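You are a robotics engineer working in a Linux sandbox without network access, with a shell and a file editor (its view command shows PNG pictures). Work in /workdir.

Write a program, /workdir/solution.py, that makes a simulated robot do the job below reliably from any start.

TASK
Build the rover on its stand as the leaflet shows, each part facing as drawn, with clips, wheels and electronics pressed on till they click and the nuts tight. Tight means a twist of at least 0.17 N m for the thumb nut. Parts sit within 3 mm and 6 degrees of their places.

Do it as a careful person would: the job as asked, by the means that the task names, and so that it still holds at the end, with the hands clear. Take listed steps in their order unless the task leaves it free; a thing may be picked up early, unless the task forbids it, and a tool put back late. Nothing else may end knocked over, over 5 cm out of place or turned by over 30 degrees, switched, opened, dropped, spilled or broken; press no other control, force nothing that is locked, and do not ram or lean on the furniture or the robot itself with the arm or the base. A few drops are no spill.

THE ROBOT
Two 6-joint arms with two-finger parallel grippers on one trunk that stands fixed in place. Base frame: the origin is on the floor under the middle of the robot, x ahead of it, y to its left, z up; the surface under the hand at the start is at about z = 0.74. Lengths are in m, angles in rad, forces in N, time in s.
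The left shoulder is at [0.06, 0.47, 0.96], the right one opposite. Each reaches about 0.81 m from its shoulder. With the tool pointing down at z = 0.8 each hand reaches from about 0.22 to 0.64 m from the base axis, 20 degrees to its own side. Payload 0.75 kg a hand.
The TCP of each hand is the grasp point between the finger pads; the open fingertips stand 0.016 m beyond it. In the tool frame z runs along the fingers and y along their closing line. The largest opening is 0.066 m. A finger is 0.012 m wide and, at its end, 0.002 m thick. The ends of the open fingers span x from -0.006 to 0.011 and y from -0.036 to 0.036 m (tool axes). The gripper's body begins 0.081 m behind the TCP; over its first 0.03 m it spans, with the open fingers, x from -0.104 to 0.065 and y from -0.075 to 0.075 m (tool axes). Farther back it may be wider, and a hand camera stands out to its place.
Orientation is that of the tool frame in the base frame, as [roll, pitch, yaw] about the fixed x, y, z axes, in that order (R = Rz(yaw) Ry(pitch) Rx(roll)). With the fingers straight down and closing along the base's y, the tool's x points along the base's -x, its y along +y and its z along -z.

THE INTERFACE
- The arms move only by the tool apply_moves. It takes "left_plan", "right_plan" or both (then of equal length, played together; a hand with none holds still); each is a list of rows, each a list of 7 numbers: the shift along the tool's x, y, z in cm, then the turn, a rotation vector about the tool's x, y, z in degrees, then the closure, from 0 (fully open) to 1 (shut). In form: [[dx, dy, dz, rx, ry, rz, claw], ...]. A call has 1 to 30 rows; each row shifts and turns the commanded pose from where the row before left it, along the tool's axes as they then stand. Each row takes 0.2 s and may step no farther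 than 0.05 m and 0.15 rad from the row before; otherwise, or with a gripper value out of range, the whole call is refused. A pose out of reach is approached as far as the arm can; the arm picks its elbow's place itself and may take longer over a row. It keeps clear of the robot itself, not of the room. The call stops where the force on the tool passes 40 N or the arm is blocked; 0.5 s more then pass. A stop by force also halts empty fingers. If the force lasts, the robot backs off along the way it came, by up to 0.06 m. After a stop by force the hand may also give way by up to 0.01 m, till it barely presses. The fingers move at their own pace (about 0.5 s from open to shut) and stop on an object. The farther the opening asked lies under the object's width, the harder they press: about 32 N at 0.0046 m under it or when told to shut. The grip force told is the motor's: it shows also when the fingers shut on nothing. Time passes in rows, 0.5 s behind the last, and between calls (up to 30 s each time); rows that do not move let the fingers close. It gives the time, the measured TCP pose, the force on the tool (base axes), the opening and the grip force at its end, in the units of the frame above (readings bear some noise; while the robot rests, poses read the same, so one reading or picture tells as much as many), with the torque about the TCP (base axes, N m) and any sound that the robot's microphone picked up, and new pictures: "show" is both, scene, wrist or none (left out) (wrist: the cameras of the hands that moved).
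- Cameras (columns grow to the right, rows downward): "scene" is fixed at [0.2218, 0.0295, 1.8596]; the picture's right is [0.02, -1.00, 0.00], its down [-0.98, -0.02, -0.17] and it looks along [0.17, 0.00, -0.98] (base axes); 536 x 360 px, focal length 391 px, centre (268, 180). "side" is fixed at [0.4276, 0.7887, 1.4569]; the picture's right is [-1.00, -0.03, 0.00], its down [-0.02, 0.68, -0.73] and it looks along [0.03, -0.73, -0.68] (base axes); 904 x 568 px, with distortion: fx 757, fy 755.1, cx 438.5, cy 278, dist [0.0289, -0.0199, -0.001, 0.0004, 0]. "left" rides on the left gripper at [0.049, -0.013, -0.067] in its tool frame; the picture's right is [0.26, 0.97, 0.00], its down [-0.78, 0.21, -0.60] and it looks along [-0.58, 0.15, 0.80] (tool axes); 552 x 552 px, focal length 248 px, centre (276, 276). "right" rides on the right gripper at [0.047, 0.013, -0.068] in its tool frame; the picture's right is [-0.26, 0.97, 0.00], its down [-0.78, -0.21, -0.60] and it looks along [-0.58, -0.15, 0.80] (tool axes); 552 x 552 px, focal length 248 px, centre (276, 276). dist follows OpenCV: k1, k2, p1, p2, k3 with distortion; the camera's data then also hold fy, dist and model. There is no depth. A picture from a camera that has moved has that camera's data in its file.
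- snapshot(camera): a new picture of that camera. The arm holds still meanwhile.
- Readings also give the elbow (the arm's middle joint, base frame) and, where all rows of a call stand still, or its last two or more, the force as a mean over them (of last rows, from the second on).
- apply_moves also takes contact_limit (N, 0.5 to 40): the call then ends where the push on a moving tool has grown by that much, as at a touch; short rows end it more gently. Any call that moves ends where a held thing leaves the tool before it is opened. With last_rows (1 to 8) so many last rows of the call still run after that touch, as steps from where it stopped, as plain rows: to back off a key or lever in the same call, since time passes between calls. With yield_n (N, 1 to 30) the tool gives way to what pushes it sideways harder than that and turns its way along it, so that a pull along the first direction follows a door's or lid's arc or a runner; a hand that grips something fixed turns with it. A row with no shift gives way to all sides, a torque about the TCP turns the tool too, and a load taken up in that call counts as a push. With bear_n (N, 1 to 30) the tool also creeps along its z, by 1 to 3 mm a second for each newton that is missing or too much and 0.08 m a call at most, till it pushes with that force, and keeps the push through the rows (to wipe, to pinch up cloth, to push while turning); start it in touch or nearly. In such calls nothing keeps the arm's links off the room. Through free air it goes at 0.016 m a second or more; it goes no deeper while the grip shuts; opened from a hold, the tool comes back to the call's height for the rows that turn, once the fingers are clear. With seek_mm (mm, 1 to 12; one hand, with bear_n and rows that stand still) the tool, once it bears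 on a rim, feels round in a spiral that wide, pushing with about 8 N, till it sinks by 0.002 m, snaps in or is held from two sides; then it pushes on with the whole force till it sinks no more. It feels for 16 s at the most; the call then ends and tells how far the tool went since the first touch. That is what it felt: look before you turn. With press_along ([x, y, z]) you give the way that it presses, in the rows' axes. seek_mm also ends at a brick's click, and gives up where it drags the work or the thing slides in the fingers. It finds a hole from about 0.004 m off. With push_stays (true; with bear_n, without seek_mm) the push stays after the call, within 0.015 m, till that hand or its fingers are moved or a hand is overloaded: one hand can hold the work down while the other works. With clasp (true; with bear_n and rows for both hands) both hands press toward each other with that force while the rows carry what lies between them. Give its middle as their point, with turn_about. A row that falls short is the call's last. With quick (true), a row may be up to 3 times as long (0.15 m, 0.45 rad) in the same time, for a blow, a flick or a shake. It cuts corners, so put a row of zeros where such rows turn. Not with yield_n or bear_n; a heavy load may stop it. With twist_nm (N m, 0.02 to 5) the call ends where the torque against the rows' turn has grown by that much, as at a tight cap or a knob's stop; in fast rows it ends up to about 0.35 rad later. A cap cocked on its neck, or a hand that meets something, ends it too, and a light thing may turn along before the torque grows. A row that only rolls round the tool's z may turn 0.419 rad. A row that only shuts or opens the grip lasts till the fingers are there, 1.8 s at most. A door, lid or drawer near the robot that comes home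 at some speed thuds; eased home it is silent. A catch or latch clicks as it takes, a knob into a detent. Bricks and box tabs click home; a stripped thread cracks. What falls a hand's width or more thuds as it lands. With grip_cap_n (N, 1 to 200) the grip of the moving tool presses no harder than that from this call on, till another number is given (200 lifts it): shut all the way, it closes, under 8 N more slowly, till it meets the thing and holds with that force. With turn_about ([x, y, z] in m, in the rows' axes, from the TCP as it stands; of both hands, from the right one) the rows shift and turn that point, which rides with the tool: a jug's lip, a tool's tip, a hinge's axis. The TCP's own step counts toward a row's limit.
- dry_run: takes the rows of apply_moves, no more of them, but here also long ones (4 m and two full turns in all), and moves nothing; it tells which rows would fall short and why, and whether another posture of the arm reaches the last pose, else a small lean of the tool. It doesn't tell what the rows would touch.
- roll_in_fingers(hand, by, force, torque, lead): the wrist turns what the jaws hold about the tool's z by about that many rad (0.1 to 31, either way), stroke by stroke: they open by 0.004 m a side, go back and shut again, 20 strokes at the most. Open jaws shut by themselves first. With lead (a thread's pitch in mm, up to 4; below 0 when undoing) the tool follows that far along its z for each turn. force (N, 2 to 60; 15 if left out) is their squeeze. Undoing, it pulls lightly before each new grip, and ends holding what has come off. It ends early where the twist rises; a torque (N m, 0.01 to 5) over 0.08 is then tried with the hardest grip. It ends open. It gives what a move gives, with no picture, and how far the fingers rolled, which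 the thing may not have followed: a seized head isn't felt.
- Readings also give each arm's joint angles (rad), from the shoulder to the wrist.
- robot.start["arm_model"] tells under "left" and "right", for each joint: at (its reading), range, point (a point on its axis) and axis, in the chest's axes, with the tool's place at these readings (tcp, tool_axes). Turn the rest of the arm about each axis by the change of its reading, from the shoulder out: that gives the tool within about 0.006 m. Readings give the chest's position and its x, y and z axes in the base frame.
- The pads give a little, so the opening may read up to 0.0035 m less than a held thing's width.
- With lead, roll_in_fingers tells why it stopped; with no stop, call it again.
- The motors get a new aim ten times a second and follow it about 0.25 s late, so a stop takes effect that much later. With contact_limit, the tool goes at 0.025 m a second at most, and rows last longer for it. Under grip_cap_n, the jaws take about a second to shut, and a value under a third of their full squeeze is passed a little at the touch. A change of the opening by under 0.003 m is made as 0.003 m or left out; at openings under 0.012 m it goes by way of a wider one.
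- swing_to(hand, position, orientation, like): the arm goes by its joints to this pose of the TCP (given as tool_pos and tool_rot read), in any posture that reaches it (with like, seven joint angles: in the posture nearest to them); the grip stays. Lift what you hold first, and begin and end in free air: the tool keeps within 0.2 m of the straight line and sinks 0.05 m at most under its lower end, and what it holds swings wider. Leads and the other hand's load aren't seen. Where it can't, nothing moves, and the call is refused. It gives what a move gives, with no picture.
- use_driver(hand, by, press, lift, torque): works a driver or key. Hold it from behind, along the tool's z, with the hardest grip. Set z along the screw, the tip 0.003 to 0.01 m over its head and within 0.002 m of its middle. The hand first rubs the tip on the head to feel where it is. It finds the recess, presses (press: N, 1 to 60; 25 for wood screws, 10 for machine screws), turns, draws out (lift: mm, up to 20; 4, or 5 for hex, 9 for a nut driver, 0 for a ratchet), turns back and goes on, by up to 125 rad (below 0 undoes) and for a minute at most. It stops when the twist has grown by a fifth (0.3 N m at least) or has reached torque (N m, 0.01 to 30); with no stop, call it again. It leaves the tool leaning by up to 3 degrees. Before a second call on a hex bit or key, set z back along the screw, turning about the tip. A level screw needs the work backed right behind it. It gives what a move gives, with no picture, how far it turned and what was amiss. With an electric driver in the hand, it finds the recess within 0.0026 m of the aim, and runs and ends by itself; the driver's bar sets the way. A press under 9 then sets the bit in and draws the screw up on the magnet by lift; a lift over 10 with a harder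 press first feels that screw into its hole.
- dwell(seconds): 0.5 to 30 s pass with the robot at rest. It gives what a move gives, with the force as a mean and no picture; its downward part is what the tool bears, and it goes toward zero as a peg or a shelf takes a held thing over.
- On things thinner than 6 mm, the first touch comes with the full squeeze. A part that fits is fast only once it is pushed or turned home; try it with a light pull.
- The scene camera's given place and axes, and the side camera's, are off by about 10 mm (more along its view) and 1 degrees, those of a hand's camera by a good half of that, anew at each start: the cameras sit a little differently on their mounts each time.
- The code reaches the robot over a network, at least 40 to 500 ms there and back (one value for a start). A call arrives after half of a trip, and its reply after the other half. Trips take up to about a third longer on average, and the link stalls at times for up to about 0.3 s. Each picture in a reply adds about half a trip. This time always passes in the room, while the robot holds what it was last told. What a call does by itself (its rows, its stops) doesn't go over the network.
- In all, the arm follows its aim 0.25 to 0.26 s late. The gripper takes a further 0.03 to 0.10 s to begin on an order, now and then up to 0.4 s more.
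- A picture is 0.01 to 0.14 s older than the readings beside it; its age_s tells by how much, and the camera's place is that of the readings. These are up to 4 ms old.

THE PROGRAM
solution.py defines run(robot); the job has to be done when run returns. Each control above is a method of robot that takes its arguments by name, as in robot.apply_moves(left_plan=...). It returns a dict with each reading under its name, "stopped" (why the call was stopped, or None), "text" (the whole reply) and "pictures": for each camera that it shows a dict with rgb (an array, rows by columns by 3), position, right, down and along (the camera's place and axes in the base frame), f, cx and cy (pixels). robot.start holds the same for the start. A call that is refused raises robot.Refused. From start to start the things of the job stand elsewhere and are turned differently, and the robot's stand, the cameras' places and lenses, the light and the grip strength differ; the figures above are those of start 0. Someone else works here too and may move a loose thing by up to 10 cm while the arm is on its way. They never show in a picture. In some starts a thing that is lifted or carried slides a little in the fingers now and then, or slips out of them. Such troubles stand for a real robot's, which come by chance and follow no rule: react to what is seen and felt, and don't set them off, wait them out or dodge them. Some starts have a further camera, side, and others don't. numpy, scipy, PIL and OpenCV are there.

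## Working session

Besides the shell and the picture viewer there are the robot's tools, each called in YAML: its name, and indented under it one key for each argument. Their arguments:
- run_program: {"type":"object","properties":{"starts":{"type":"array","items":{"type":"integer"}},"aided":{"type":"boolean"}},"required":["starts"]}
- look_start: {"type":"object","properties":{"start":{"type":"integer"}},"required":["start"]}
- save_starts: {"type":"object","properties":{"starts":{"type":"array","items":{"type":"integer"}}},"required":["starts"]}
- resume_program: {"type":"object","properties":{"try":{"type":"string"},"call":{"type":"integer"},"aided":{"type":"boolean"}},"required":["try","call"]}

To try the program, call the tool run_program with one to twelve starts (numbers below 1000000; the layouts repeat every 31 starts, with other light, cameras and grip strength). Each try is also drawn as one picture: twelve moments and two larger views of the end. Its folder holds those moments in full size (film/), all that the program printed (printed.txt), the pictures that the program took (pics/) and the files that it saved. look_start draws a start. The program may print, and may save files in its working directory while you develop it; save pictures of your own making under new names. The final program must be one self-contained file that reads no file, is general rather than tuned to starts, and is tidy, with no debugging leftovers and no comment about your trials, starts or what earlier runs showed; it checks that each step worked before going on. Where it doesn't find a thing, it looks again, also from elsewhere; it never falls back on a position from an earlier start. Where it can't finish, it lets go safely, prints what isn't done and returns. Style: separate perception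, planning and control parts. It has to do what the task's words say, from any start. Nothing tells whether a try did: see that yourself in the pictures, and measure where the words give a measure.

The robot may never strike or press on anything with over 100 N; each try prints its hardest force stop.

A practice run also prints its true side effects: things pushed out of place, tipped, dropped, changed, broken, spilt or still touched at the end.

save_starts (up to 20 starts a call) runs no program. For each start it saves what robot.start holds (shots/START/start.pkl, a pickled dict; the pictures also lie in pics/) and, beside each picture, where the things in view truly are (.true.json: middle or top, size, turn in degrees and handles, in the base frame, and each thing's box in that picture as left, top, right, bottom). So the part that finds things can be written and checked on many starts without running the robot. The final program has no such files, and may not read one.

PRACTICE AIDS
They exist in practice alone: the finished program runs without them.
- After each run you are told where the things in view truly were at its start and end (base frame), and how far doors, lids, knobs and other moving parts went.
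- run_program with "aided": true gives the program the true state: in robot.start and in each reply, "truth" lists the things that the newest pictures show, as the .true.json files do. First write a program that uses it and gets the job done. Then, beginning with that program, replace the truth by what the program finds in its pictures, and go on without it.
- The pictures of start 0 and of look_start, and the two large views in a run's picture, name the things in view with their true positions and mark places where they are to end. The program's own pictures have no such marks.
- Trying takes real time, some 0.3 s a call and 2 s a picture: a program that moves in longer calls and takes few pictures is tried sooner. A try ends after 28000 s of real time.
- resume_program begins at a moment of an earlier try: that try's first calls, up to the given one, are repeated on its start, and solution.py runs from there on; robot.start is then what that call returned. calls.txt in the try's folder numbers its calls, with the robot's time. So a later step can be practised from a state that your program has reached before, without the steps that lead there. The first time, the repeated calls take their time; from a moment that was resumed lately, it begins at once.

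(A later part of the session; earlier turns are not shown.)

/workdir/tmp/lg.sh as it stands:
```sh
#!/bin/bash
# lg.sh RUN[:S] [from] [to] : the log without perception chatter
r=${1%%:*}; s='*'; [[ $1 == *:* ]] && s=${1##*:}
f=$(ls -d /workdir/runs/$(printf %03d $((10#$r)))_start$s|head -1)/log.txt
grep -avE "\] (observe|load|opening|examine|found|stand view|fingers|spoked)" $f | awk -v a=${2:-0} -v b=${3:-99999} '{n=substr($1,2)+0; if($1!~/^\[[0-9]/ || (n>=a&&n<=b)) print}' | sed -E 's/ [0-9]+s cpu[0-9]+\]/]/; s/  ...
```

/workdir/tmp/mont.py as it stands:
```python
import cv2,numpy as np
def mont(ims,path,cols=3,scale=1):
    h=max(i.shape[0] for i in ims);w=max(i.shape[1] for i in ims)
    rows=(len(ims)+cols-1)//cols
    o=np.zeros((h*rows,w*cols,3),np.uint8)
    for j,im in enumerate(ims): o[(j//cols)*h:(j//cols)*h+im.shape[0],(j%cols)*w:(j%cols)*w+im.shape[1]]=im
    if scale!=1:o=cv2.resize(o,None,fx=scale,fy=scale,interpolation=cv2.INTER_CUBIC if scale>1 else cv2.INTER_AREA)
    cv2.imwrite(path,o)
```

```bash
cd /workdir && cat > tmp/mot.py <<'E'
import glob,re,sys,numpy as np
# motor probes: commanded aside, miss vector, force; then outcome
for f in sorted(glob.glob('runs/04[02]_start*/log.txt')):
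    kind='';out=[]
    for l in open(f,errors='ignore'):
        if '] plan ' in l: kind=' '.join(l.split('] plan ')[1].split('|')[0].split()[:-1])
        if kind!='motor': continue
        a=[np.array(x.split(),float) for x in re.findall(r'\[([-0-9. e]+)\]',l.split(']',1)[1])] if l.startswith('[') and ('] probe' in l or '] advance' in l or '] seated' in l or '] before' in l) else None
        if '] before' in l: b=a[0]
        if '] probe' in l: out.append('P(%.1f,%.1f)%.1f/%.1f f%.1f'%(b[0],b[1],a[2][0],a[2][1],a[3][2]))
        if '] advance' in l: out.append('A%.1f/%.1f f%.1f'%(a[1][0],a[1][1],a[2][2]))
        if '] seated' in l: out.append('S(%.1f,%.1f)'%tuple(a[0][:2]))
        if '] misfit motor' in l: out.append('M'+l.split('misfit motor')[1].split()[1]+'\n     ')
    print(f.split('/')[1][:3]+f.split('/')[1][9:],' '.join(out).rstrip())
E
python3 tmp/mot.py | cut -c1-330
```

```text
04031 P(0.2,-0.0)6.1/6.7 f8.0 P(-1.0,-0.1)0.5/0.7 f4.0 S(0.2,0.1) M0.72
      P(0.0,-0.0)0.8/0.8 f2.8 S(0.5,0.0) M0.7
04032 P(-0.1,-0.9)6.3/7.0 f5.6 P(0.0,-0.7)0.6/0.7 f4.4 S(0.7,0.3) M0.87
      P(-0.8,-0.7)9.9/10.9 f13.2 P(0.1,-0.3)0.8/0.7 f3.1 S(-0.3,-0.4) M0.79
04033 P(-0.7,-0.4)2.0/1.7 f3.1 A0.1/-0.2 f7.3 S(-0.1,-0.8) M0.58
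      P(-1.2,-0.7)3.5/5.0 f8.1 P(0.2,-0.2)1.2/1.4 f4.8 A1.1/1.3 f7.8 S(-0.3,-0.5) M0.66
04038 P(-0.4,1.6)10.3/10.6 f12.8 P(-0.0,-0.2)0.7/0.9 f2.3 S(-0.9,0.2) M0.73
      P(0.1,-0.5)10.1/10.9 f12.4 P(0.7,0.8)4.3/4.1 f8.3 A-0.1/-0.1 f5.2 S(-1.5,-0.1) M0.72
      M0.75
04044 P(0.3,-0.9)2.6/2.8 f2.9 A0.3/0.4 f3.1 S(0.1,-0.3) M0.81
      P(0.5,1.1)0.3/0.1 f2.6 S(0.4,-0.1) M0.75
04048 P(0.1,-0.4)0.7/0.6 f3.0 S(0.7,0.3) M0.87
      P(-0.3,-0.3)0.5/0.5 f3.6 S(0.9,0.7) M0.72
04055 P(0.9,-0.5)0.1/-0.0 f4.3 S(-0.0,0.2) M0.8
      P(-1.3,0.7)6.5/7.2 f4.6 P(-1.4,-0.1)5.8/6.6 f6.9 P(0.1,0.1)0.5/0.3 f3.6 S(0.8,0.2) M0.8
04056 P(0.5,-0.8)1.1/1.3 f3.3 A-0.6/-0.6 f6.5 S(0.0,-0.9) M0.86
      P(-1.9,0.5)5.4/6.5 f8.1 P(0.5,0.5)0.9/1.2 f3.4 A0.4/0.8 f7.4 S(-0.7,-0.1) M0.81
04058 P(-0.2,0.5)9.2/9.8 f15.5 P(-0.0,0.5)9.3/10.3 f15.2 P(-0.3,-0.7)9.3/9.9 f14.8 P(-0.4,0.7)9.6/10.0 f15.5 P(0.8,0.2)9.4/10.1 f16.4 P(0.8,-1.2)1.4/1.7 f3.3 A-1.0/-0.7 f5.2 S(-1.0,-0.3) M0.7
      P(-0.3,-0.1)7.2/7.8 f8.1 P(-0.8,0.7)6.7/7.7 f8.0 P(-0.7,0.8)6.3/7.6 f9.6 P(0.3,0.3)7.2/7.8 f8.9 P(0.6,-0.3)1.1/1.3 f4.4 A0.7/1.0 f7.2 S(0.6,-0.6) M0.78
04059 P(-0.1,0.0)1.4/1.4 f3.5 A-0.3/-0.5 f7.9 S(0.7,-0.3) M0.78
      P(0.7,0.5)1.8/2.2 f3.2 A0.4/0.8 f4.7 S(-0.8,-0.7) M0.72
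04060 P(0.3,-0.3)0.3/0.2 f4.4 S(-0.6,0.5) M0.88
      P(-0.7,-0.8)9.5/10.6 f12.6 P(0.9,0.4)3.0/2.8 f2.9 A0.1/0.3 f6.7 S(-0.8,-0.6) M0.88
04061 P(0.3,-0.1)0.0/-0.6 f6.4 S(-0.7,-0.1) M0.69
      P(-0.5,0.7)6.3/6.3 f6.9 P(0.2,-0.3)5.3/5.7 f6.7 P(-0.9,-0.4)4.9/5.1 f9.2 P(-0.5,0.5)4.8/5.2 f8.0 P(1.4,-1.4)5.2/4.9 f6.3 P(0.2,-1.0)1.0/1.1 f3.3 A0.1/0.3 f6.1 S(-1.6,0.1) M0.61
04262 P(-0.4,-0.2)5.9/6.6 f7.7 P(0.4,-0.3)6.1/6.5 f7.7 P(-0.7,0.4)6.0/6.6 f8.3 P(-0.9,0.4)2.5/2.6 f3.6 A0.2/0.3 f5.3 S(-0.2,0.7) M0.83
      P(0.4,0.2)0.5/0.3 f2.9 S(0.7,-0.2) M0.87
04264 P(0.5,-0.0)1.5/1.6 f5.5 A1.5/1.8 f8.8 S(-0.8,-1.0) M0.88
      P(-0.2,-1.1)9.9/10.9 f11.3 P(-0.5,-0.4)6.0/7.0 f7.1 P(-0.7,-0.6)9.7/10.7 f9.9 P(-0.0,-0.4)9.8/10.9 f10.4 P(1.0,0.9)0.6/0.6 f3.0 S(0.7,0.4) M0.87
04265 P(-1.0,0.4)5.7/7.1 f7.2 P(-0.5,-0.2)6.5/7.0 f7.1 P(0.4,0.7)10.3/11.4 f13.1 P(0.1,0.0)6.6/5.5 f8.8 P(-1.9,2.1)10.9/12.1 f10.6 P(0.9,-0.7)0.5/2.1 f4.1 A-1.1/-1.1 f2.2 S(-2.3,0.1) M0.73
      P(-0.4,-1.0)2.6/2.7 f2.7 A0.3/0.5 f3.0 S(-0.6,-0.3) M0.9
04266 P(0.0,-0.0)4.4/4.6 f7.0 A3.1/3.6 f7.1 P(-0.2,-0.5)5.5/4.9 f8.9 P(-0.7,-0.4)7.2/4.8 f5.4 P(-0.6,-1.0)4.0/6.8 f8.0 P(1.4,-0.0)5.6/5.5 f7.0 P(-0.2,0.9)5.7/6.1 f7.5 P(0.7,0.7)6.2/6.1 f7.0 P(0.3,0.6)3.2/3.1 f3.0 A-0.2/-0.1 f2.9 S(-1.1,0.7) M0.78
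      P(1.1,1.1)6.1/5.0 f10.2 P(0.3,-0.2)8.4/3.4 f10.6 P(-0.1,0.3)5.8/6.0 f8.6 P(-0.6,0.2)9.8/10.4 f12.9 P(0.1,-0.8)9.5/10.4 f14.9 P(1.6,1.6)1.8/2.2 f2.9 A0.0/0.1 f3.7 S(-1.6,-0.3) M0.68
      M0.74
04267 P(0.1,0.8)6.6/7.0 f6.3 P(-0.5,0.6)0.5/0.5 f2.6 S(-0.0,0.4) M0.72
      P(0.9,0.6)4.6/4.8 f2.4 A0.7/0.9 f2.2 S(-0.7,-0.6) M0.74
04268 P(0.4,-0.3)1.4/1.2 f3.5 A1.2/1.1 f9.5 S(-0.3,-0.1) M0.66
      P(0.2,0.3)7.1/7.8 f8.1 P(-0.0,-0.0)2.2/2.2 f3.3 A1.3/1.4 f6.1 S(-1.0,0.6) M0.66
      M0.68
04270 P(-0.0,0.5)6.3/7.3 f9.4 P(-0.2,-0.1)4.5/4.8 f3.4 A0.7/0.6 f2.8 S(-0.5,0.6) M0.69
      P(0.5,0.2)1.4/1.3 f2.4 A0.1/0.2 f6.1 S(-0.3,-0.8) M0.81
04271 P(-0.0,0.6)6.5/7.1 f7.0 P(1.0,-0.7)0.3/0.3 f2.8 S(-0.5,0.7) M0.79
      P(0.2,1.2)0.4/0.4 f3.0 S(-0.1,0.1) M0.76
04272 P(0.7,0.4)4.3/4.9 f6.0 A2.3/2.5 f6.6 S(-1.0,-4.9) M0.32
      M0.31
04275 P(0.7,-0.2)0.5/0.3 f4.2 S(0.5,-0.1) M0.69
      P(-0.0,-0.2)3.6/3.9 f3.3 A0.5/0.7 f4.6 S(-0.3,0.2) M0.68
04290 P(-1.1,0.2)6.3/6.8 f5.8 P(-0.2,-0.1)6.2/6.6 f6.9 P(-0.8,1.3)9.5/10.6 f11.7 P(0.4,-0.0)6.2/6.7 f8.0 P(-0.4,-1.1)6.5/6.8 f6.5 P(1.4,-1.1)1.3/1.4 f3.1 A0.3/0.4 f5.1 S(-0.2,0.5) M0.86
      P(-0.1,-0.7)9.6/10.3 f11.9 P(-0.8,-0.1)9.5/10.5 f8.4 P(-0.6,-1.0)1.4/1.3 f3.3 A0.5/0.7 f-0.9 S(-0.1,-0.5) M0.8
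04292 P(0.1,0.2)1.0/1.3 f5.3 A0.8/1.1 f9.3 S(-1.2,0.7) M0.68
      P(0.7,0.6)5.6/5.5 f7.0 P(-1.0,1.3)5.2/6.3 f8.7 P(-0.2,-0.4)6.5/7.0 f7.5 P(0.2,-0.2)4.2/5.2 f8.8 P(-0.6,-0.7)2.2/4.1 f9.6 A2.5/3.1 f11.8 P(0.6,-0.8)5.0/4.8 f5.8 P(1.2,-0.3)5.7/5.1 f5.2 P(0.1,0.3)5.5/5.2 f5.2 P(0.6,1.1)5.4/6.6 f8.1 P(0.4,0.2)1.5/1.5 f7.1 A1.6/1.6 f5.7 S(-0.2,3.6) M0.4
      M0.3
```

```bash
cd /workdir && cat tmp/lk.py; tmp/lg.sh 40:58 | grep -A14 -m1 "plan motor" | cut -c1-200;  tmp/lg.sh 40:58 | grep -E "before|probe" | sed -n 5,22p | cut -c1-160
```

```text
# lk.py RUN CALL[,CALL..] [x0,y0,x1,y1,scale,cols] : pictures of a run with the model's edges
exec(open('/workdir/dev/lib.py').read())
ra=sys.argv[1].split(':');run=glob.glob('/workdir/runs/%03d_start%s'%(int(ra[0]),ra[1] if len(ra)>1 else '*'))[0];calls=[int(c) for c in sys.argv[2].split(',')]
x0,y0,x1,y1,sc,cols=eval(sys.argv[3]) if len(sys.argv)>3 else (0,0,552,552,1,3)
plain=len(sys.argv)>4
tape={t[0]:t for t in read_tape(run+'/tape.pkl')};ims=[]
for c in calls:
    pics=unpack(tape[c][3]).get('pictures')
    if not pics: print('no picture',c);continue
    data=list(pics.values())[0];im=cv2.resize(data['rgb'][y0:y1,x0:x1,::-1],None,fx=sc,fy=sc,interpolation=cv2.INTER_CUBIC)
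    f=f'{run}/looks/{c}.pkl'
    if os.path.exists(f) and not plain:
        T,ff,cen,hand,op,mount,things,held=load_state(f);p=Picture(data);p.T=T
        fing=Thing(finger_shape(op),T@inv(mount))
        for k,t in enumerate(things+[fing]):
            o=Outline(p,t,things+[fing])
            for q in (p.project(o.points())+.5-[x0,y0])*sc-.5:
                cv2.circle(im,tuple((q*16).astype(int)),9,(255,0,255) if t is fing else (0,255,255) if held and k==len(things)-1 else (0,255,0),-1,cv2.LINE_AA,4)
    cv2.putText(im,str(c),(5,20),0,0.7,(0,0,255),2);ims.append(im)
if os.path.exists('/workdir/tmp/a.png'): os.remove('/workdir/tmp/a.png')
while len(ims)%cols and len(ims)>cols: ims.append(0*ims[0])
cv2.imwrite('/workdir/tmp/a.png',np.vstack([np.hstack(ims[k:k+cols]) for k in range(0,len(ims),cols)]))
[102] plan motor 3.7 | l w19 [268. 177. 751.] tilt 5 | l w19 [455. 138. 795.] tilt 5 
[104] pinpoint motor 0.74 1.4
[108] at grasp [-0.15 0.18 0.4 ]
[109] settle 0.67 [ 0.19 0.77 0.33 -0.54 0.61 0.43] pinch at [ 2.94 0.44 11.66]
[115] before [ -0.22 0.49 -10.15] [0.04 0.12 0.06]
[116] probe [0. 0. 0.] 0.0 [-2.63 2.48 -9.52] [9.22 9.82] [-0.03 0.2 15.52]
[121] before [ -0.02 0.54 -10.35] [0.02 0.1 0.18]
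[122] probe [0. 0. 0.] 0.0 [-2.3 2.49 -9.81] [ 9.35 10.27] [-1.29 1.36 15.25]
[127] before [-0.31 -0.67 -9.75] [0.03 0.03 1.6 ]
[128] probe [0. 0. 0.] 1.3 [-1.75 0.53 -9.6 ] [9.32 9.88] [-8.44 7.4 14.75]
[133] before [ -0.37 0.69 -10.07] [ 0.05 -0.17 -1.51]
[134] probe [0. 0. 0.] -1.3 [-2.35 2.21 -9.79] [ 9.55 10.02] [ 2.45 -1.34 15.51]
[139] before [ 0.79 0.21 -10.29] [ 0. -0.03 -0.14]
[140] probe [-0.9 0. -0. ] 0.0 [-1.74 2.22 -9.73] [ 9.38 10.08] [ 1.35 -0.22 16.45]
[145] before [ 0.84 -1.22 -9.48] [-0.17 -0.13 0.17]
[97] before [ -0.16 -0.42 -10.69] [-0.07 0.03 -0.16]
[98] probe [0. 0. 0.] 0.0 [-0.28 -0.38 -2.46] [2.55 2.58 2.34 2.37] [-1.78 2.12 2.01]
[115] before [ -0.22 0.49 -10.15] [0.04 0.12 0.06]
[116] probe [0. 0. 0.] 0.0 [-2.63 2.48 -9.52] [9.22 9.82] [-0.03 0.2 15.52]
[121] before [ -0.02 0.54 -10.35] [0.02 0.1 0.18]
[122] probe [0. 0. 0.] 0.0 [-2.3 2.49 -9.81] [ 9.35 10.27] [-1.29 1.36 15.25]
[127] before [-0.31 -0.67 -9.75] [0.03 0.03 1.6 ]
[128] probe [0. 0. 0.] 1.3 [-1.75 0.53 -9.6 ] [9.32 9.88] [-8.44 7.4 14.75]
[133] before [ -0.37 0.69 -10.07] [ 0.05 -0.17 -1.51]
[134] probe [0. 0. 0.] -1.3 [-2.35 2.21 -9.79] [ 9.55 10.02] [ 2.45 -1.34 15.51]
[139] before [ 0.79 0.21 -10.29] [ 0. -0.03 -0.14]
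[140] probe [-0.9 0. -0. ] 0.0 [-1.74 2.22 -9.73] [ 9.38 10.08] [ 1.35 -0.22 16.45]
[145] before [ 0.84 -1.22 -9.48] [-0.17 -0.13 0.17]
[146] probe [-0.45 0.78 -0. ] 0.7 [-0.43 -0.67 -1.55] [1.41 1.68] [ 1.01 -0.85 3.31]
[163] before [-0.33 -0.09 -9.72] [-0.02 -0.13 0. ]
[164] probe [0. 0. 0.] 0.0 [-2.17 2.58 -7.51] [7.21 7.81] [-1.01 -0.14 8.05]
[169] before [-0.83 0.74 -9.71] [0.22 0.24 0. ]
[170] probe [0. 0. 0.] 0.0 [-1.94 2.1 -7.19] [6.73 7.65] [ 0.46 -0.77 8.04]
```

```bash
cd /workdir && python3 tmp/lk.py 40:58 113,116,146,164 "(60,100,460,460,2.2,2)"
```

```text
(no output)
```

View /workdir/tmp/a.png

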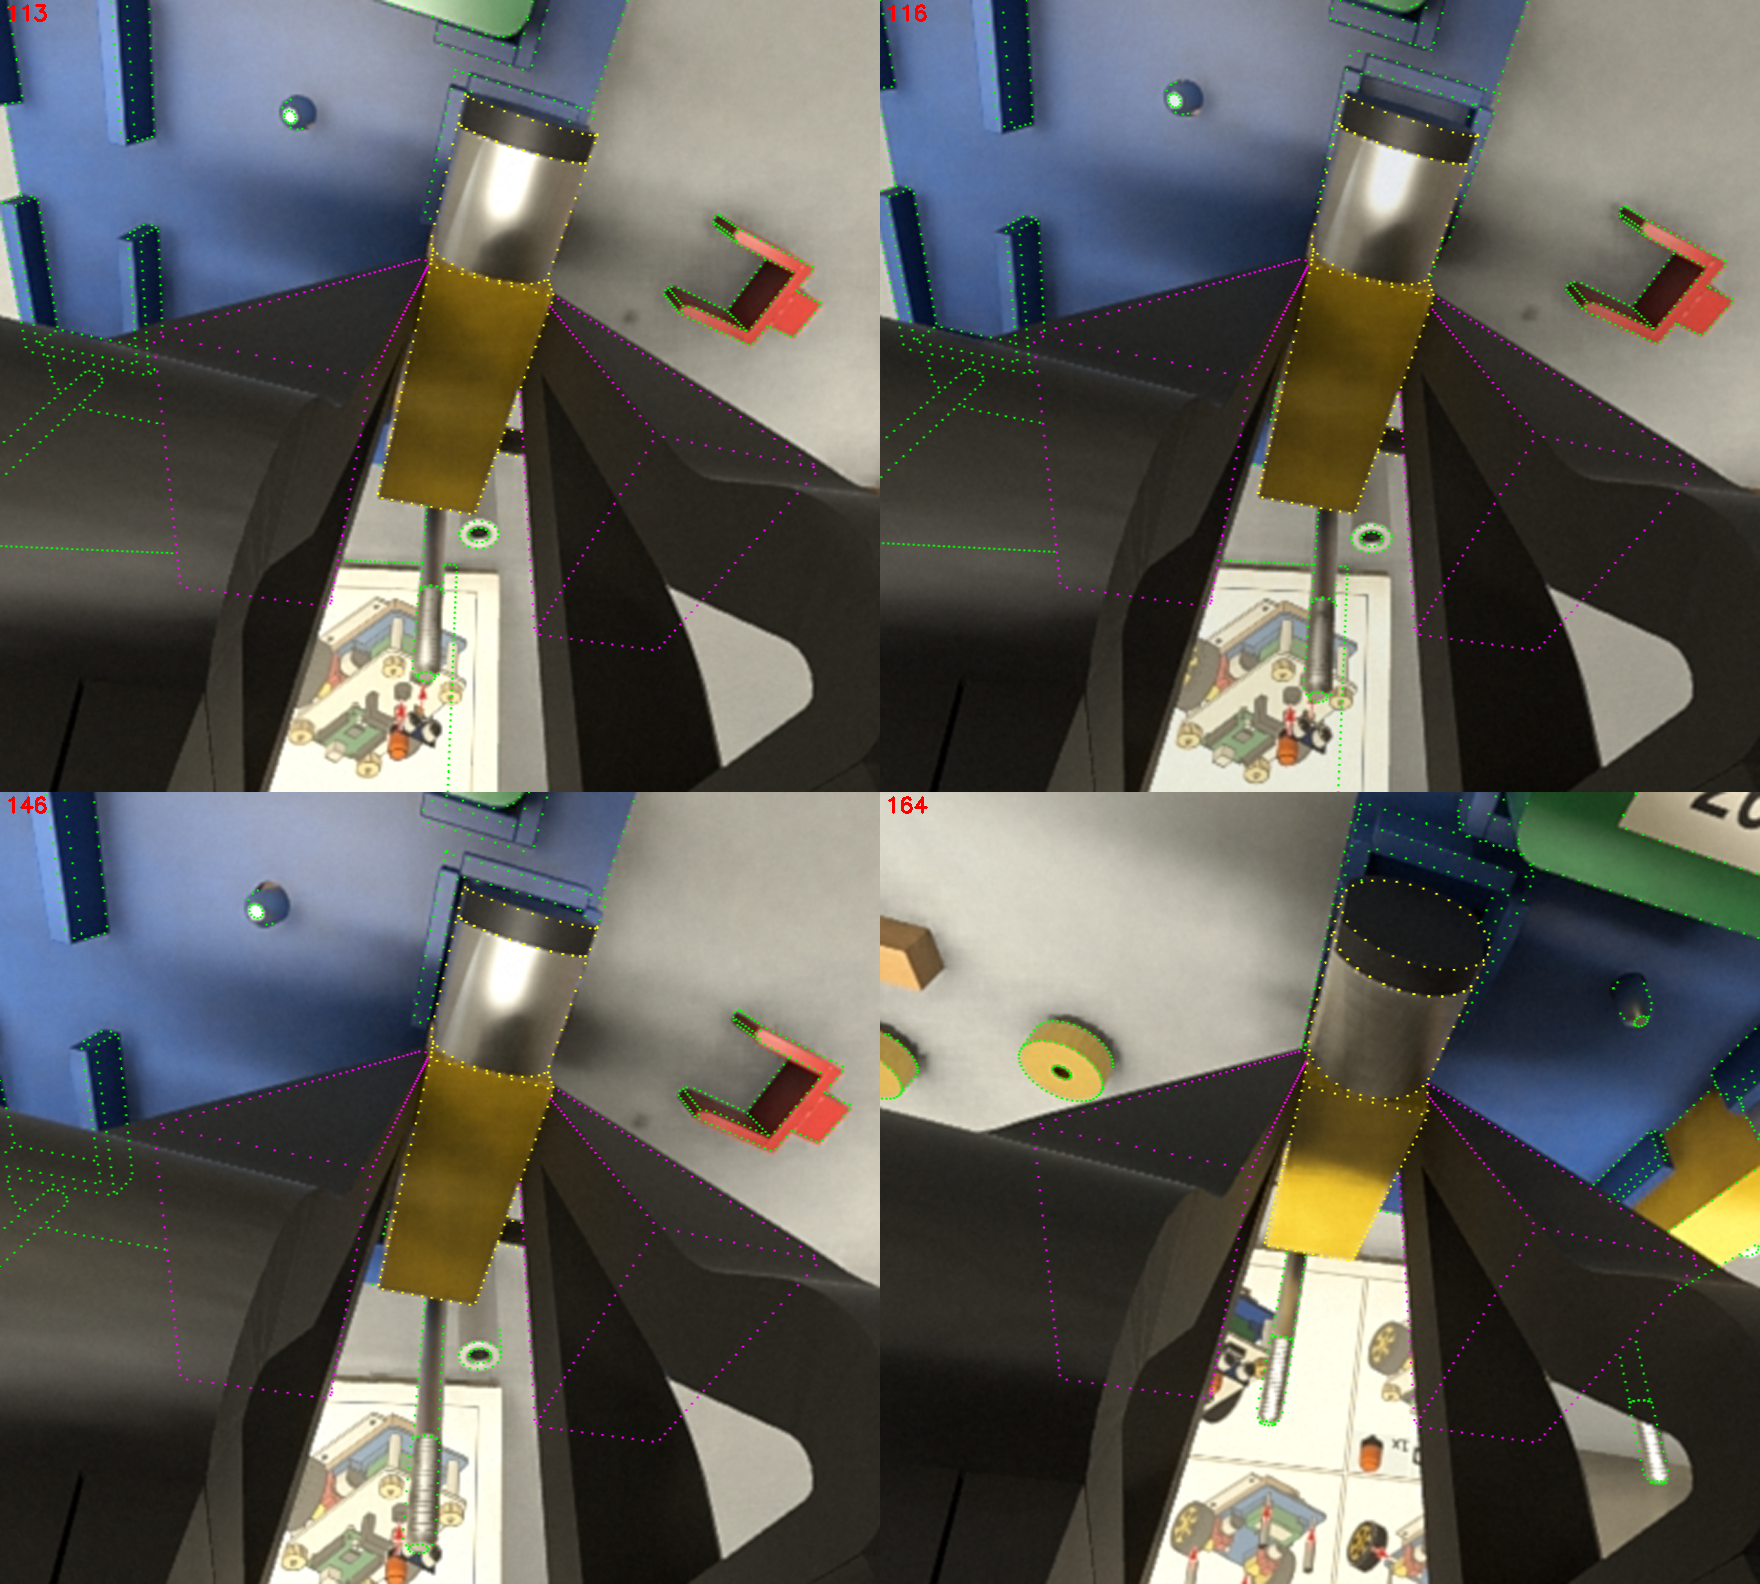

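```bash
cd /workdir && python3 tmp/lk.py 40:58 113,146 "(50,90,190,290,6,2)" plain; cp tmp/a.png tmp/b.png; cat tmp/v.py; python3 tmp/v.py 008 "[0,3,6,9,12,15]" "(0,0,552,552,1,3)"
```

```text
import pickle,sys,cv2
from mont import *
log=pickle.load(open(sys.argv[1]+'/log.pkl','rb'))
if len(sys.argv)<3: print([(i,n) for i,(n,h,r) in enumerate(log) if i==0 or log[i-1][0]!=n],len(log));sys.exit()
x0,y0,x1,y1,sc,cols=eval(sys.argv[3])
ims=[]
for i in eval(sys.argv[2]):
    n,h,r=log[i]
    im=r['pictures'][h]['rgb'][y0:y1,x0:x1,::-1].copy();im=cv2.resize(im,None,fx=sc,fy=sc,interpolation=cv2.INTER_CUBIC);cv2.putText(im,str(i),(5,25),0,0.8,(0,255,255),2);ims.append(im)
mont(ims,'tmp/a.png',cols)Traceback (most recent call last):
  File "/workdir/tmp/v.py", line 3, in <module>
    log=pickle.load(open(sys.argv[1]+'/log.pkl','rb'))
                    ~~~~^^^^^^^^^^^^^^^^^^^^^^^^^^^^^
FileNotFoundError: [Errno 2] No such file or directory: '008/log.pkl'
```

View /workdir/tmp/b.png

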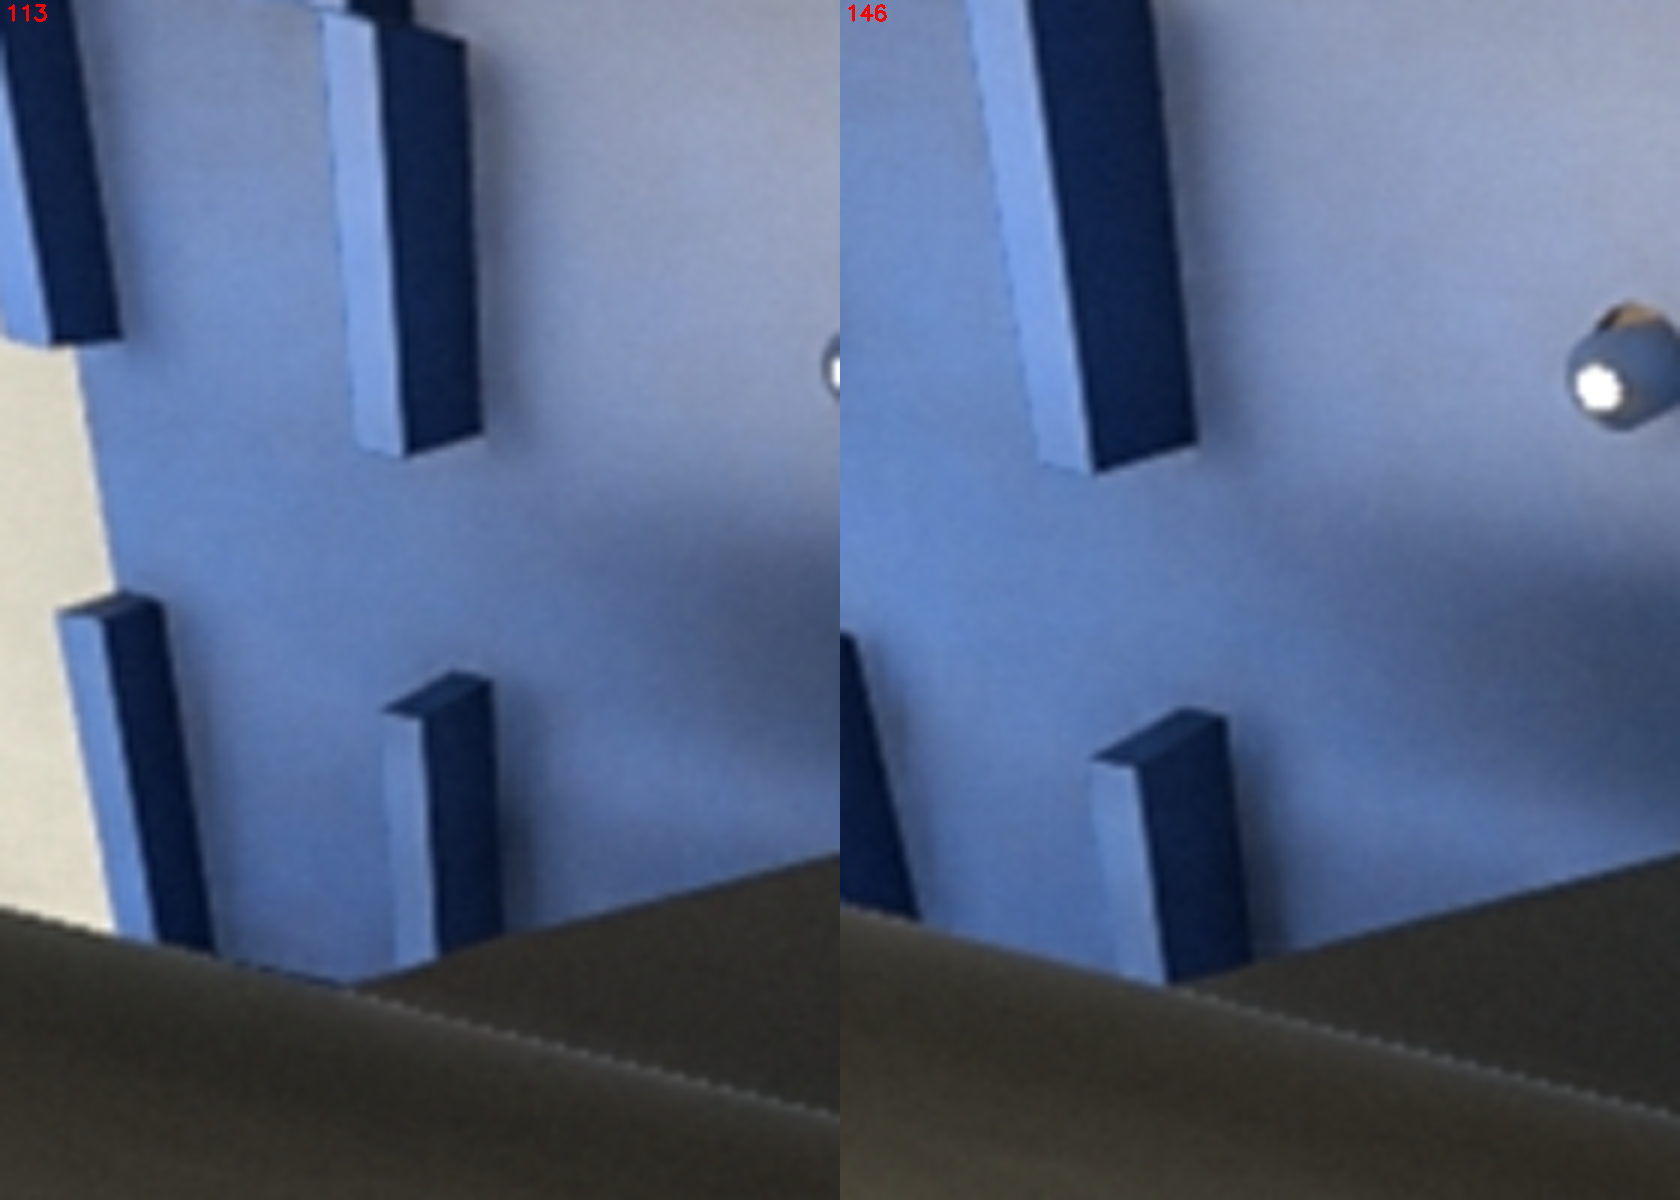

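View /workdir/tmp/a.png

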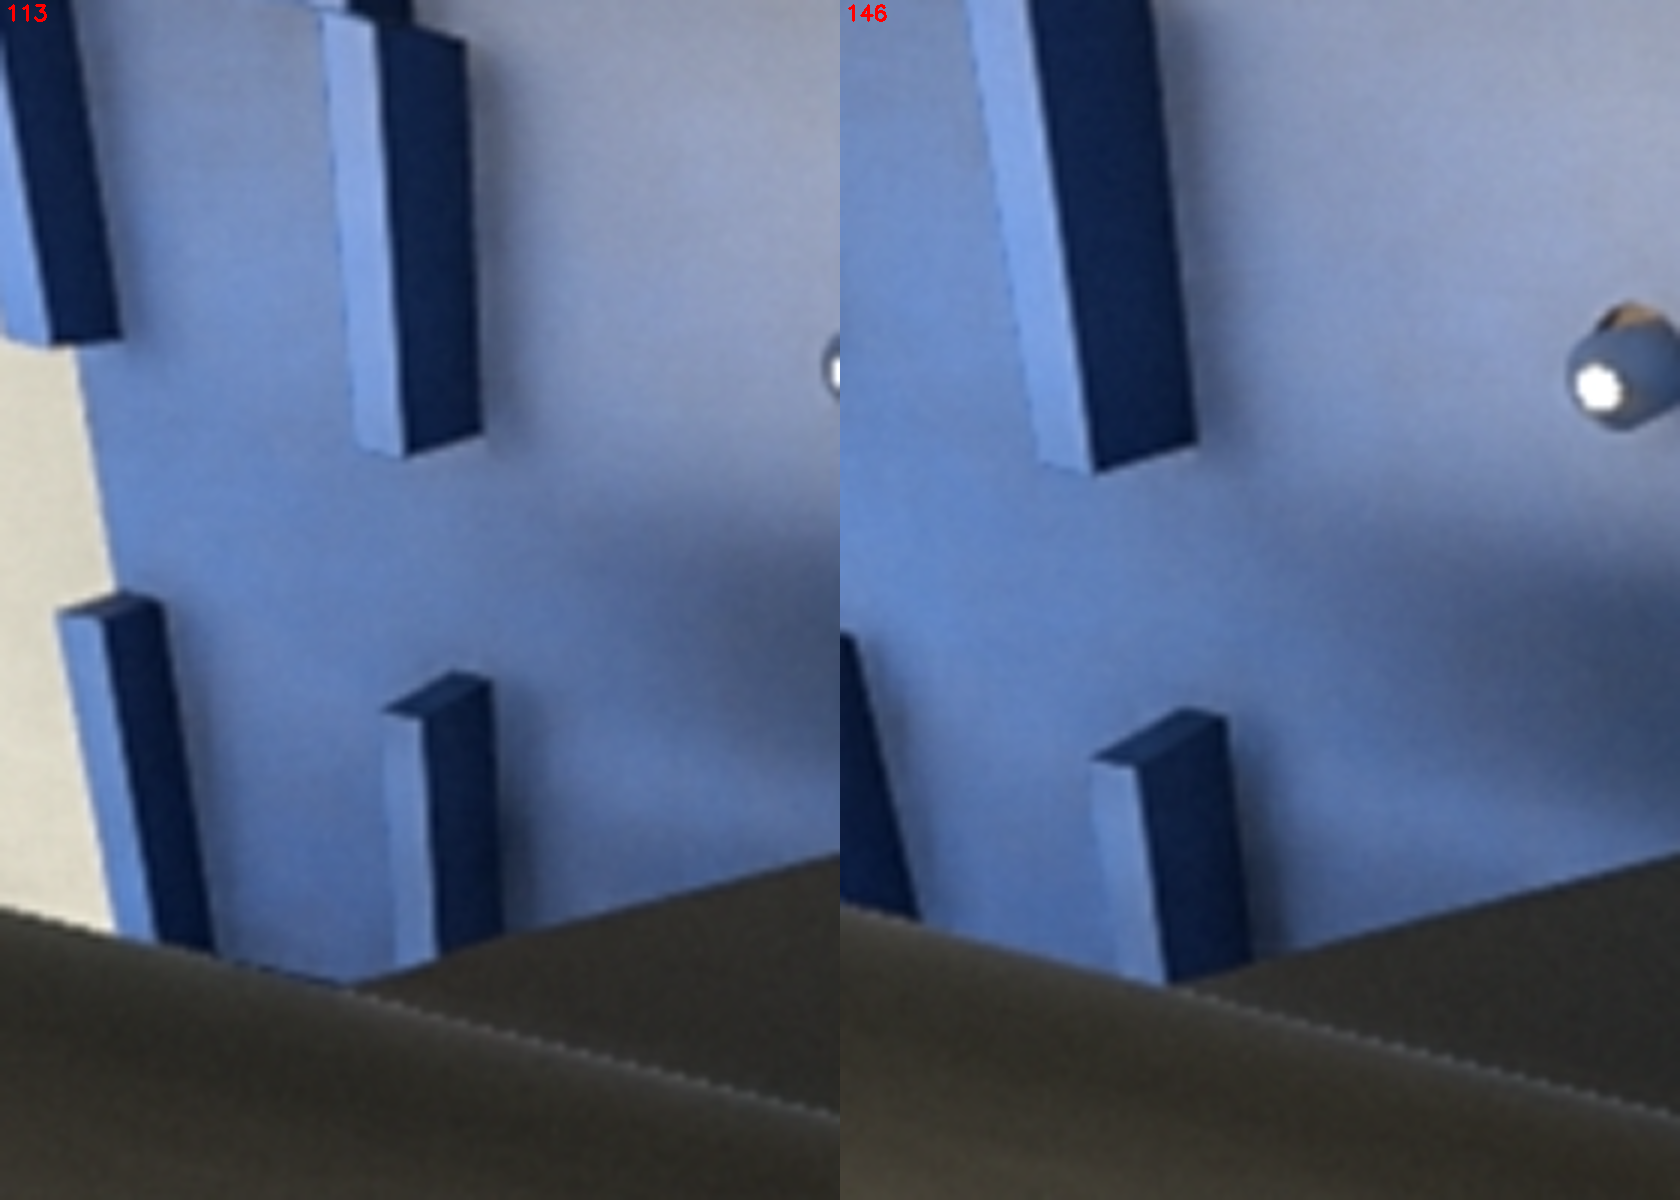

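```bash
cd /workdir && python3 tmp/lk.py 40:58 113,146 "(50,90,190,290,6,2)"; cp tmp/a.png tmp/b.png; python3 tmp/v.py runs/008_start23 "[0,3,6,9,12,15]" "(0,0,552,552,1,3)"
```

```text
(no output)
```

View /workdir/tmp/b.png

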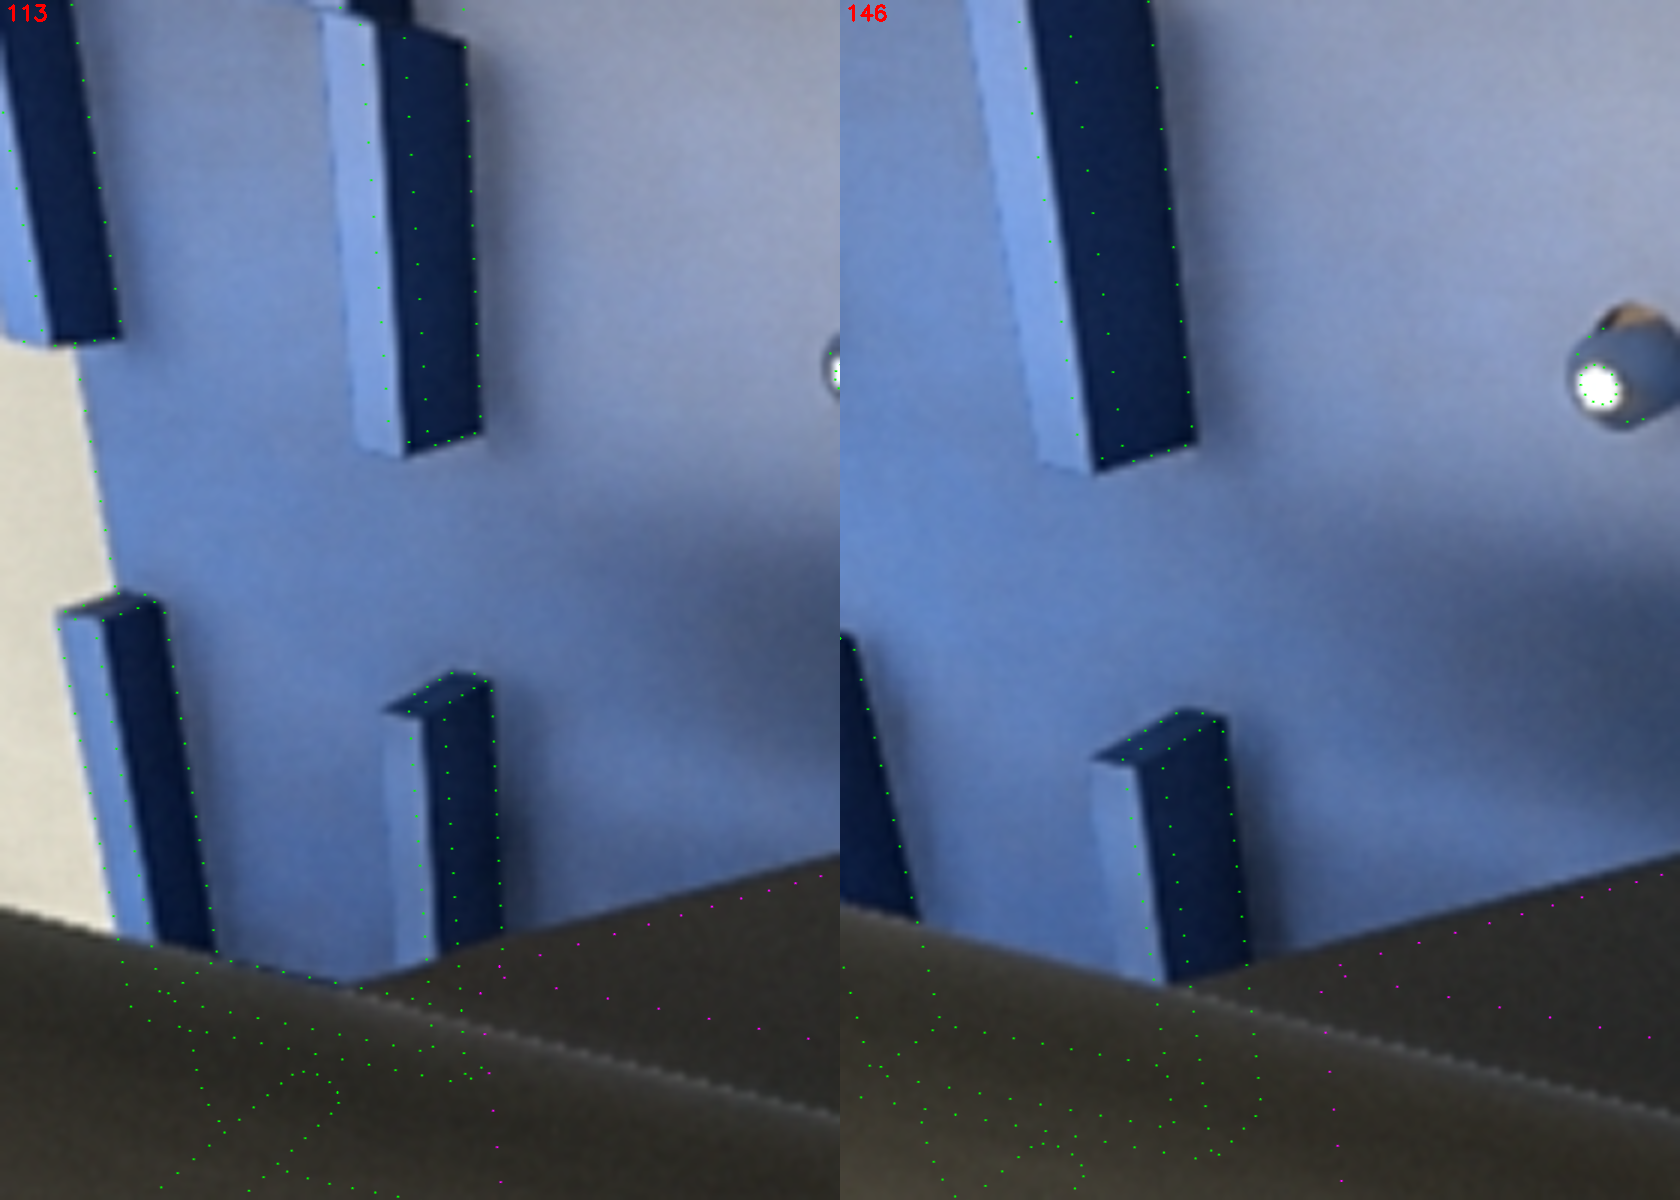

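View /workdir/tmp/a.png

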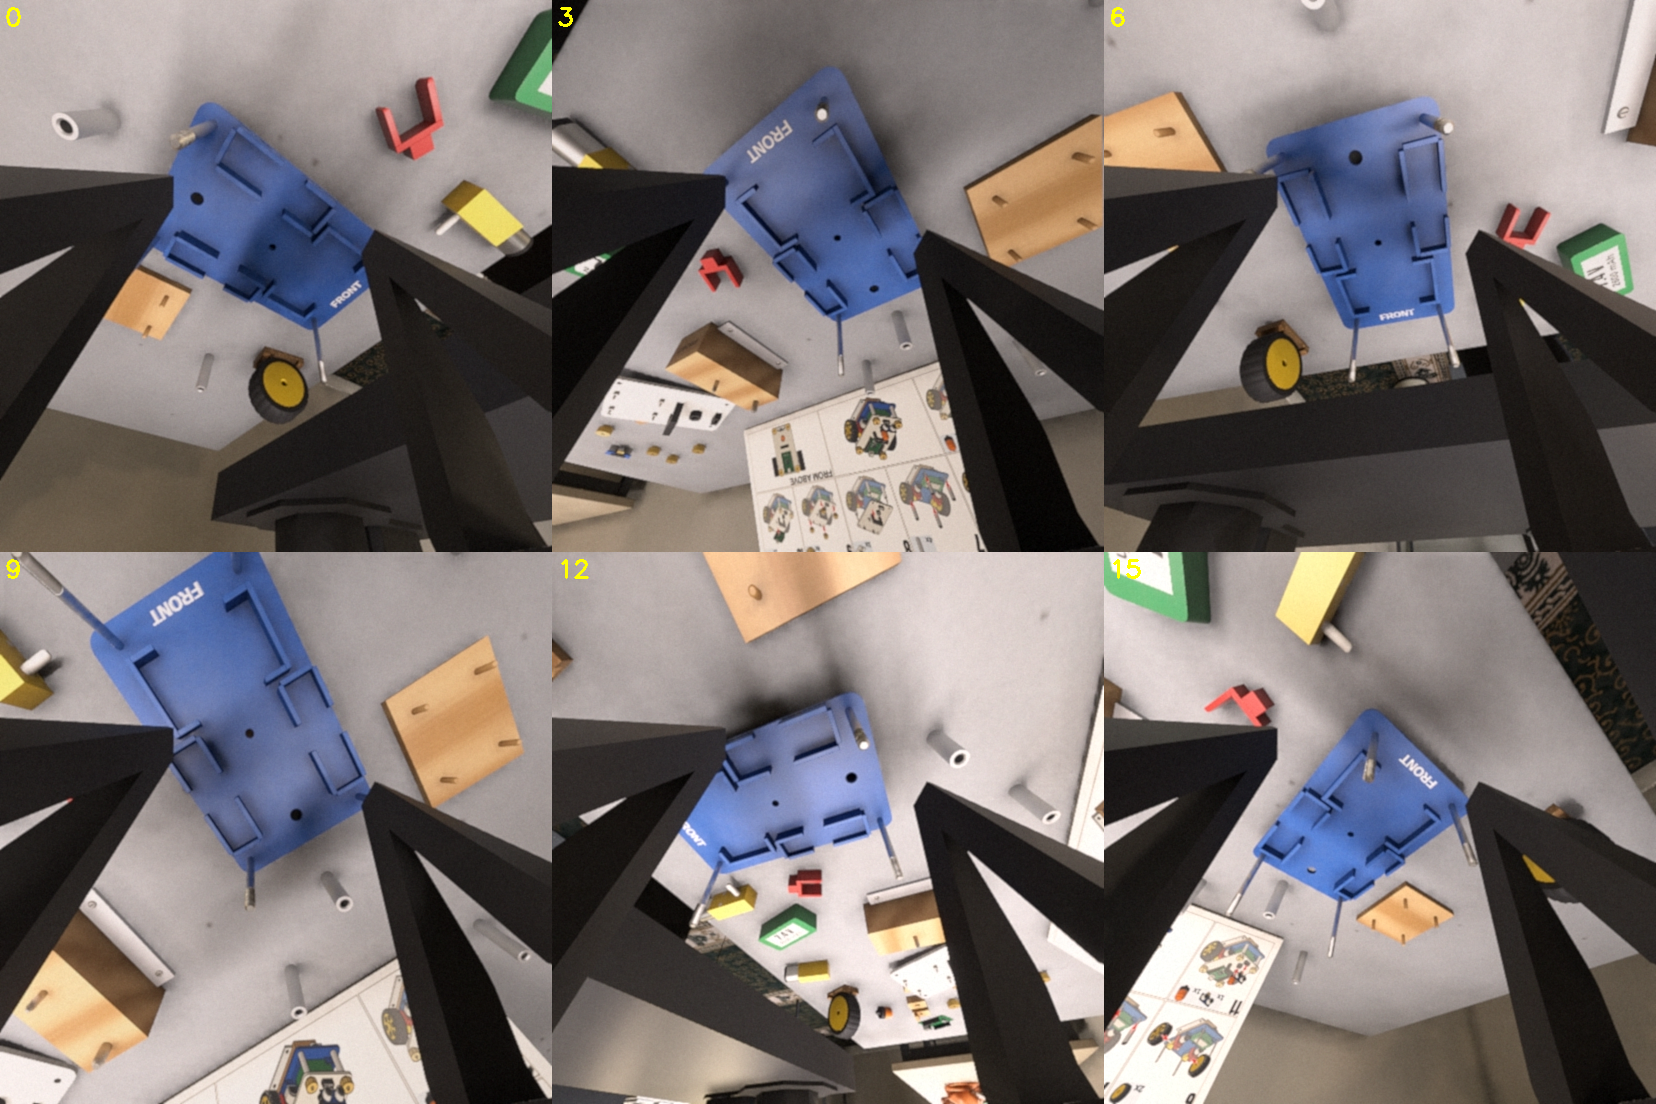

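```bash
cd /workdir && ls dev; cat dev/refine.py 2>/dev/null | head -60; sed -n 1,40p dev/slips.py
```

```text
cal_left.npy
cal_right.npy
fingers.pkl
fit_battery.pkl
fit_beacon.pkl
fit_board.pkl
fit_chassis.pkl
fit_clip.pkl
fit_deck.pkl
fit_motor.pkl
fit_nut.pkl
fit_sensor.pkl
fit_stand.pkl
fit_wheel.pkl
head.py
lib.py
mkstate.py
models0.py
plan_all.py
plan_lib.py
refind.py
shapefit.py
slips.py
spacers.py
spacers2.py
spot.py
stands.pkl
sub.py
t_a.py
t_b.py
t_full.py
t_meas.py
t_nut.py
t_survey.py
tapelib.py
x1.py
x2.py
x3.py
x4.py
x5.py
x6.py
x7.py
xlib.py
# slips.py RUN:S ... : statistics of the logged SLIP events (absolute support, displacement of supported edges)
exec(open('/workdir/dev/lib.py').read())
import re
def wrist(data,T,mount,op):
    p=Picture(data);p.T=T;tool=inv(mount)
    p.hidden=p.cover([Thing(finger_root_shape(op),T@tool)],10);p.riders=[Thing(finger_shape(op,0.7),tool)]
    p.calibration=type('C',(),{'mount':lambda s:mount})()
    return p
def nums(s): return np.array([float(x) for x in s.replace('[',' ').replace(']',' ').split()])
def events(run):
    tape={t[0]:t for t in read_tape(run+'/tape.pkl')}
    for l in open(run+'/log.txt',errors='ignore'):
        m=re.match(r'\[(\d+) \d+s cpu\d+\] SLIP \[(.*?)\]',l)
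        if not m: continue
        c=int(m[1]);g=nums(m[2])/[1,1,1,57,57,57]
        if not os.path.exists(f'{run}/looks/{c}.pkl'): continue
        T,ff,cen,hand,op,mount,things,held=load_state(f'{run}/looks/{c}.pkl')
        pics=unpack(tape[c][3]).get('pictures')
        if not held or not pics: continue
        tool=T@inv(mount);after=inv(tool)@things[-1].T
        anchor=pose(after[:3,3]-g[:3],rot(-g[3:])@after[:3,:3])
        yield c,things[-1].kind,wrist(pics[hand],T,mount,op),tool,anchor,after,things[:-1],g
if __name__=='__main__':
  for a in sys.argv[1:]:
    for run in sorted(glob.glob('/workdir/runs/%03d_start%s'%(int(a.split(':')[0]),a.split(':')[1] if ':' in a else '*'))):
        for c,kind,p,tool,anchor,after,others,g in events(run):
            def fit(T,shift,turn,reach):
                th=Thing(kind.shape,tool@T);return Fit([(p,th)],[Tie(th,shift,np.array(turn)*DEG,at=tool@pose(PAD))],others).run(reach,500).outlines[0]
            f=fit(anchor,.3,.4,3);s=fit(after,.3,.4,2)
            sf,ss=(o.weight*o.misses(.9)[1] for o in (f,s))
            d=((p.project(s.points())-p.project(apply(f.thing.T,kind.shape.points[s.index])))*s.normal).sum(1)
            print(run[-11:],c,kind.name[:7],(g*[1,1,1,57,57,57])[[0,2,4]].round(1),'q %.2f %.2f'%(f.quality(),s.quality()),'sup %.0f %.0f'%(sf.sum(),ss.sum()),'moved %.2f'%(ss@np.abs(d)/ss.sum()),'share %.2f'%(ss@(np.abs(d)>1.2)/ss.sum()))
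```

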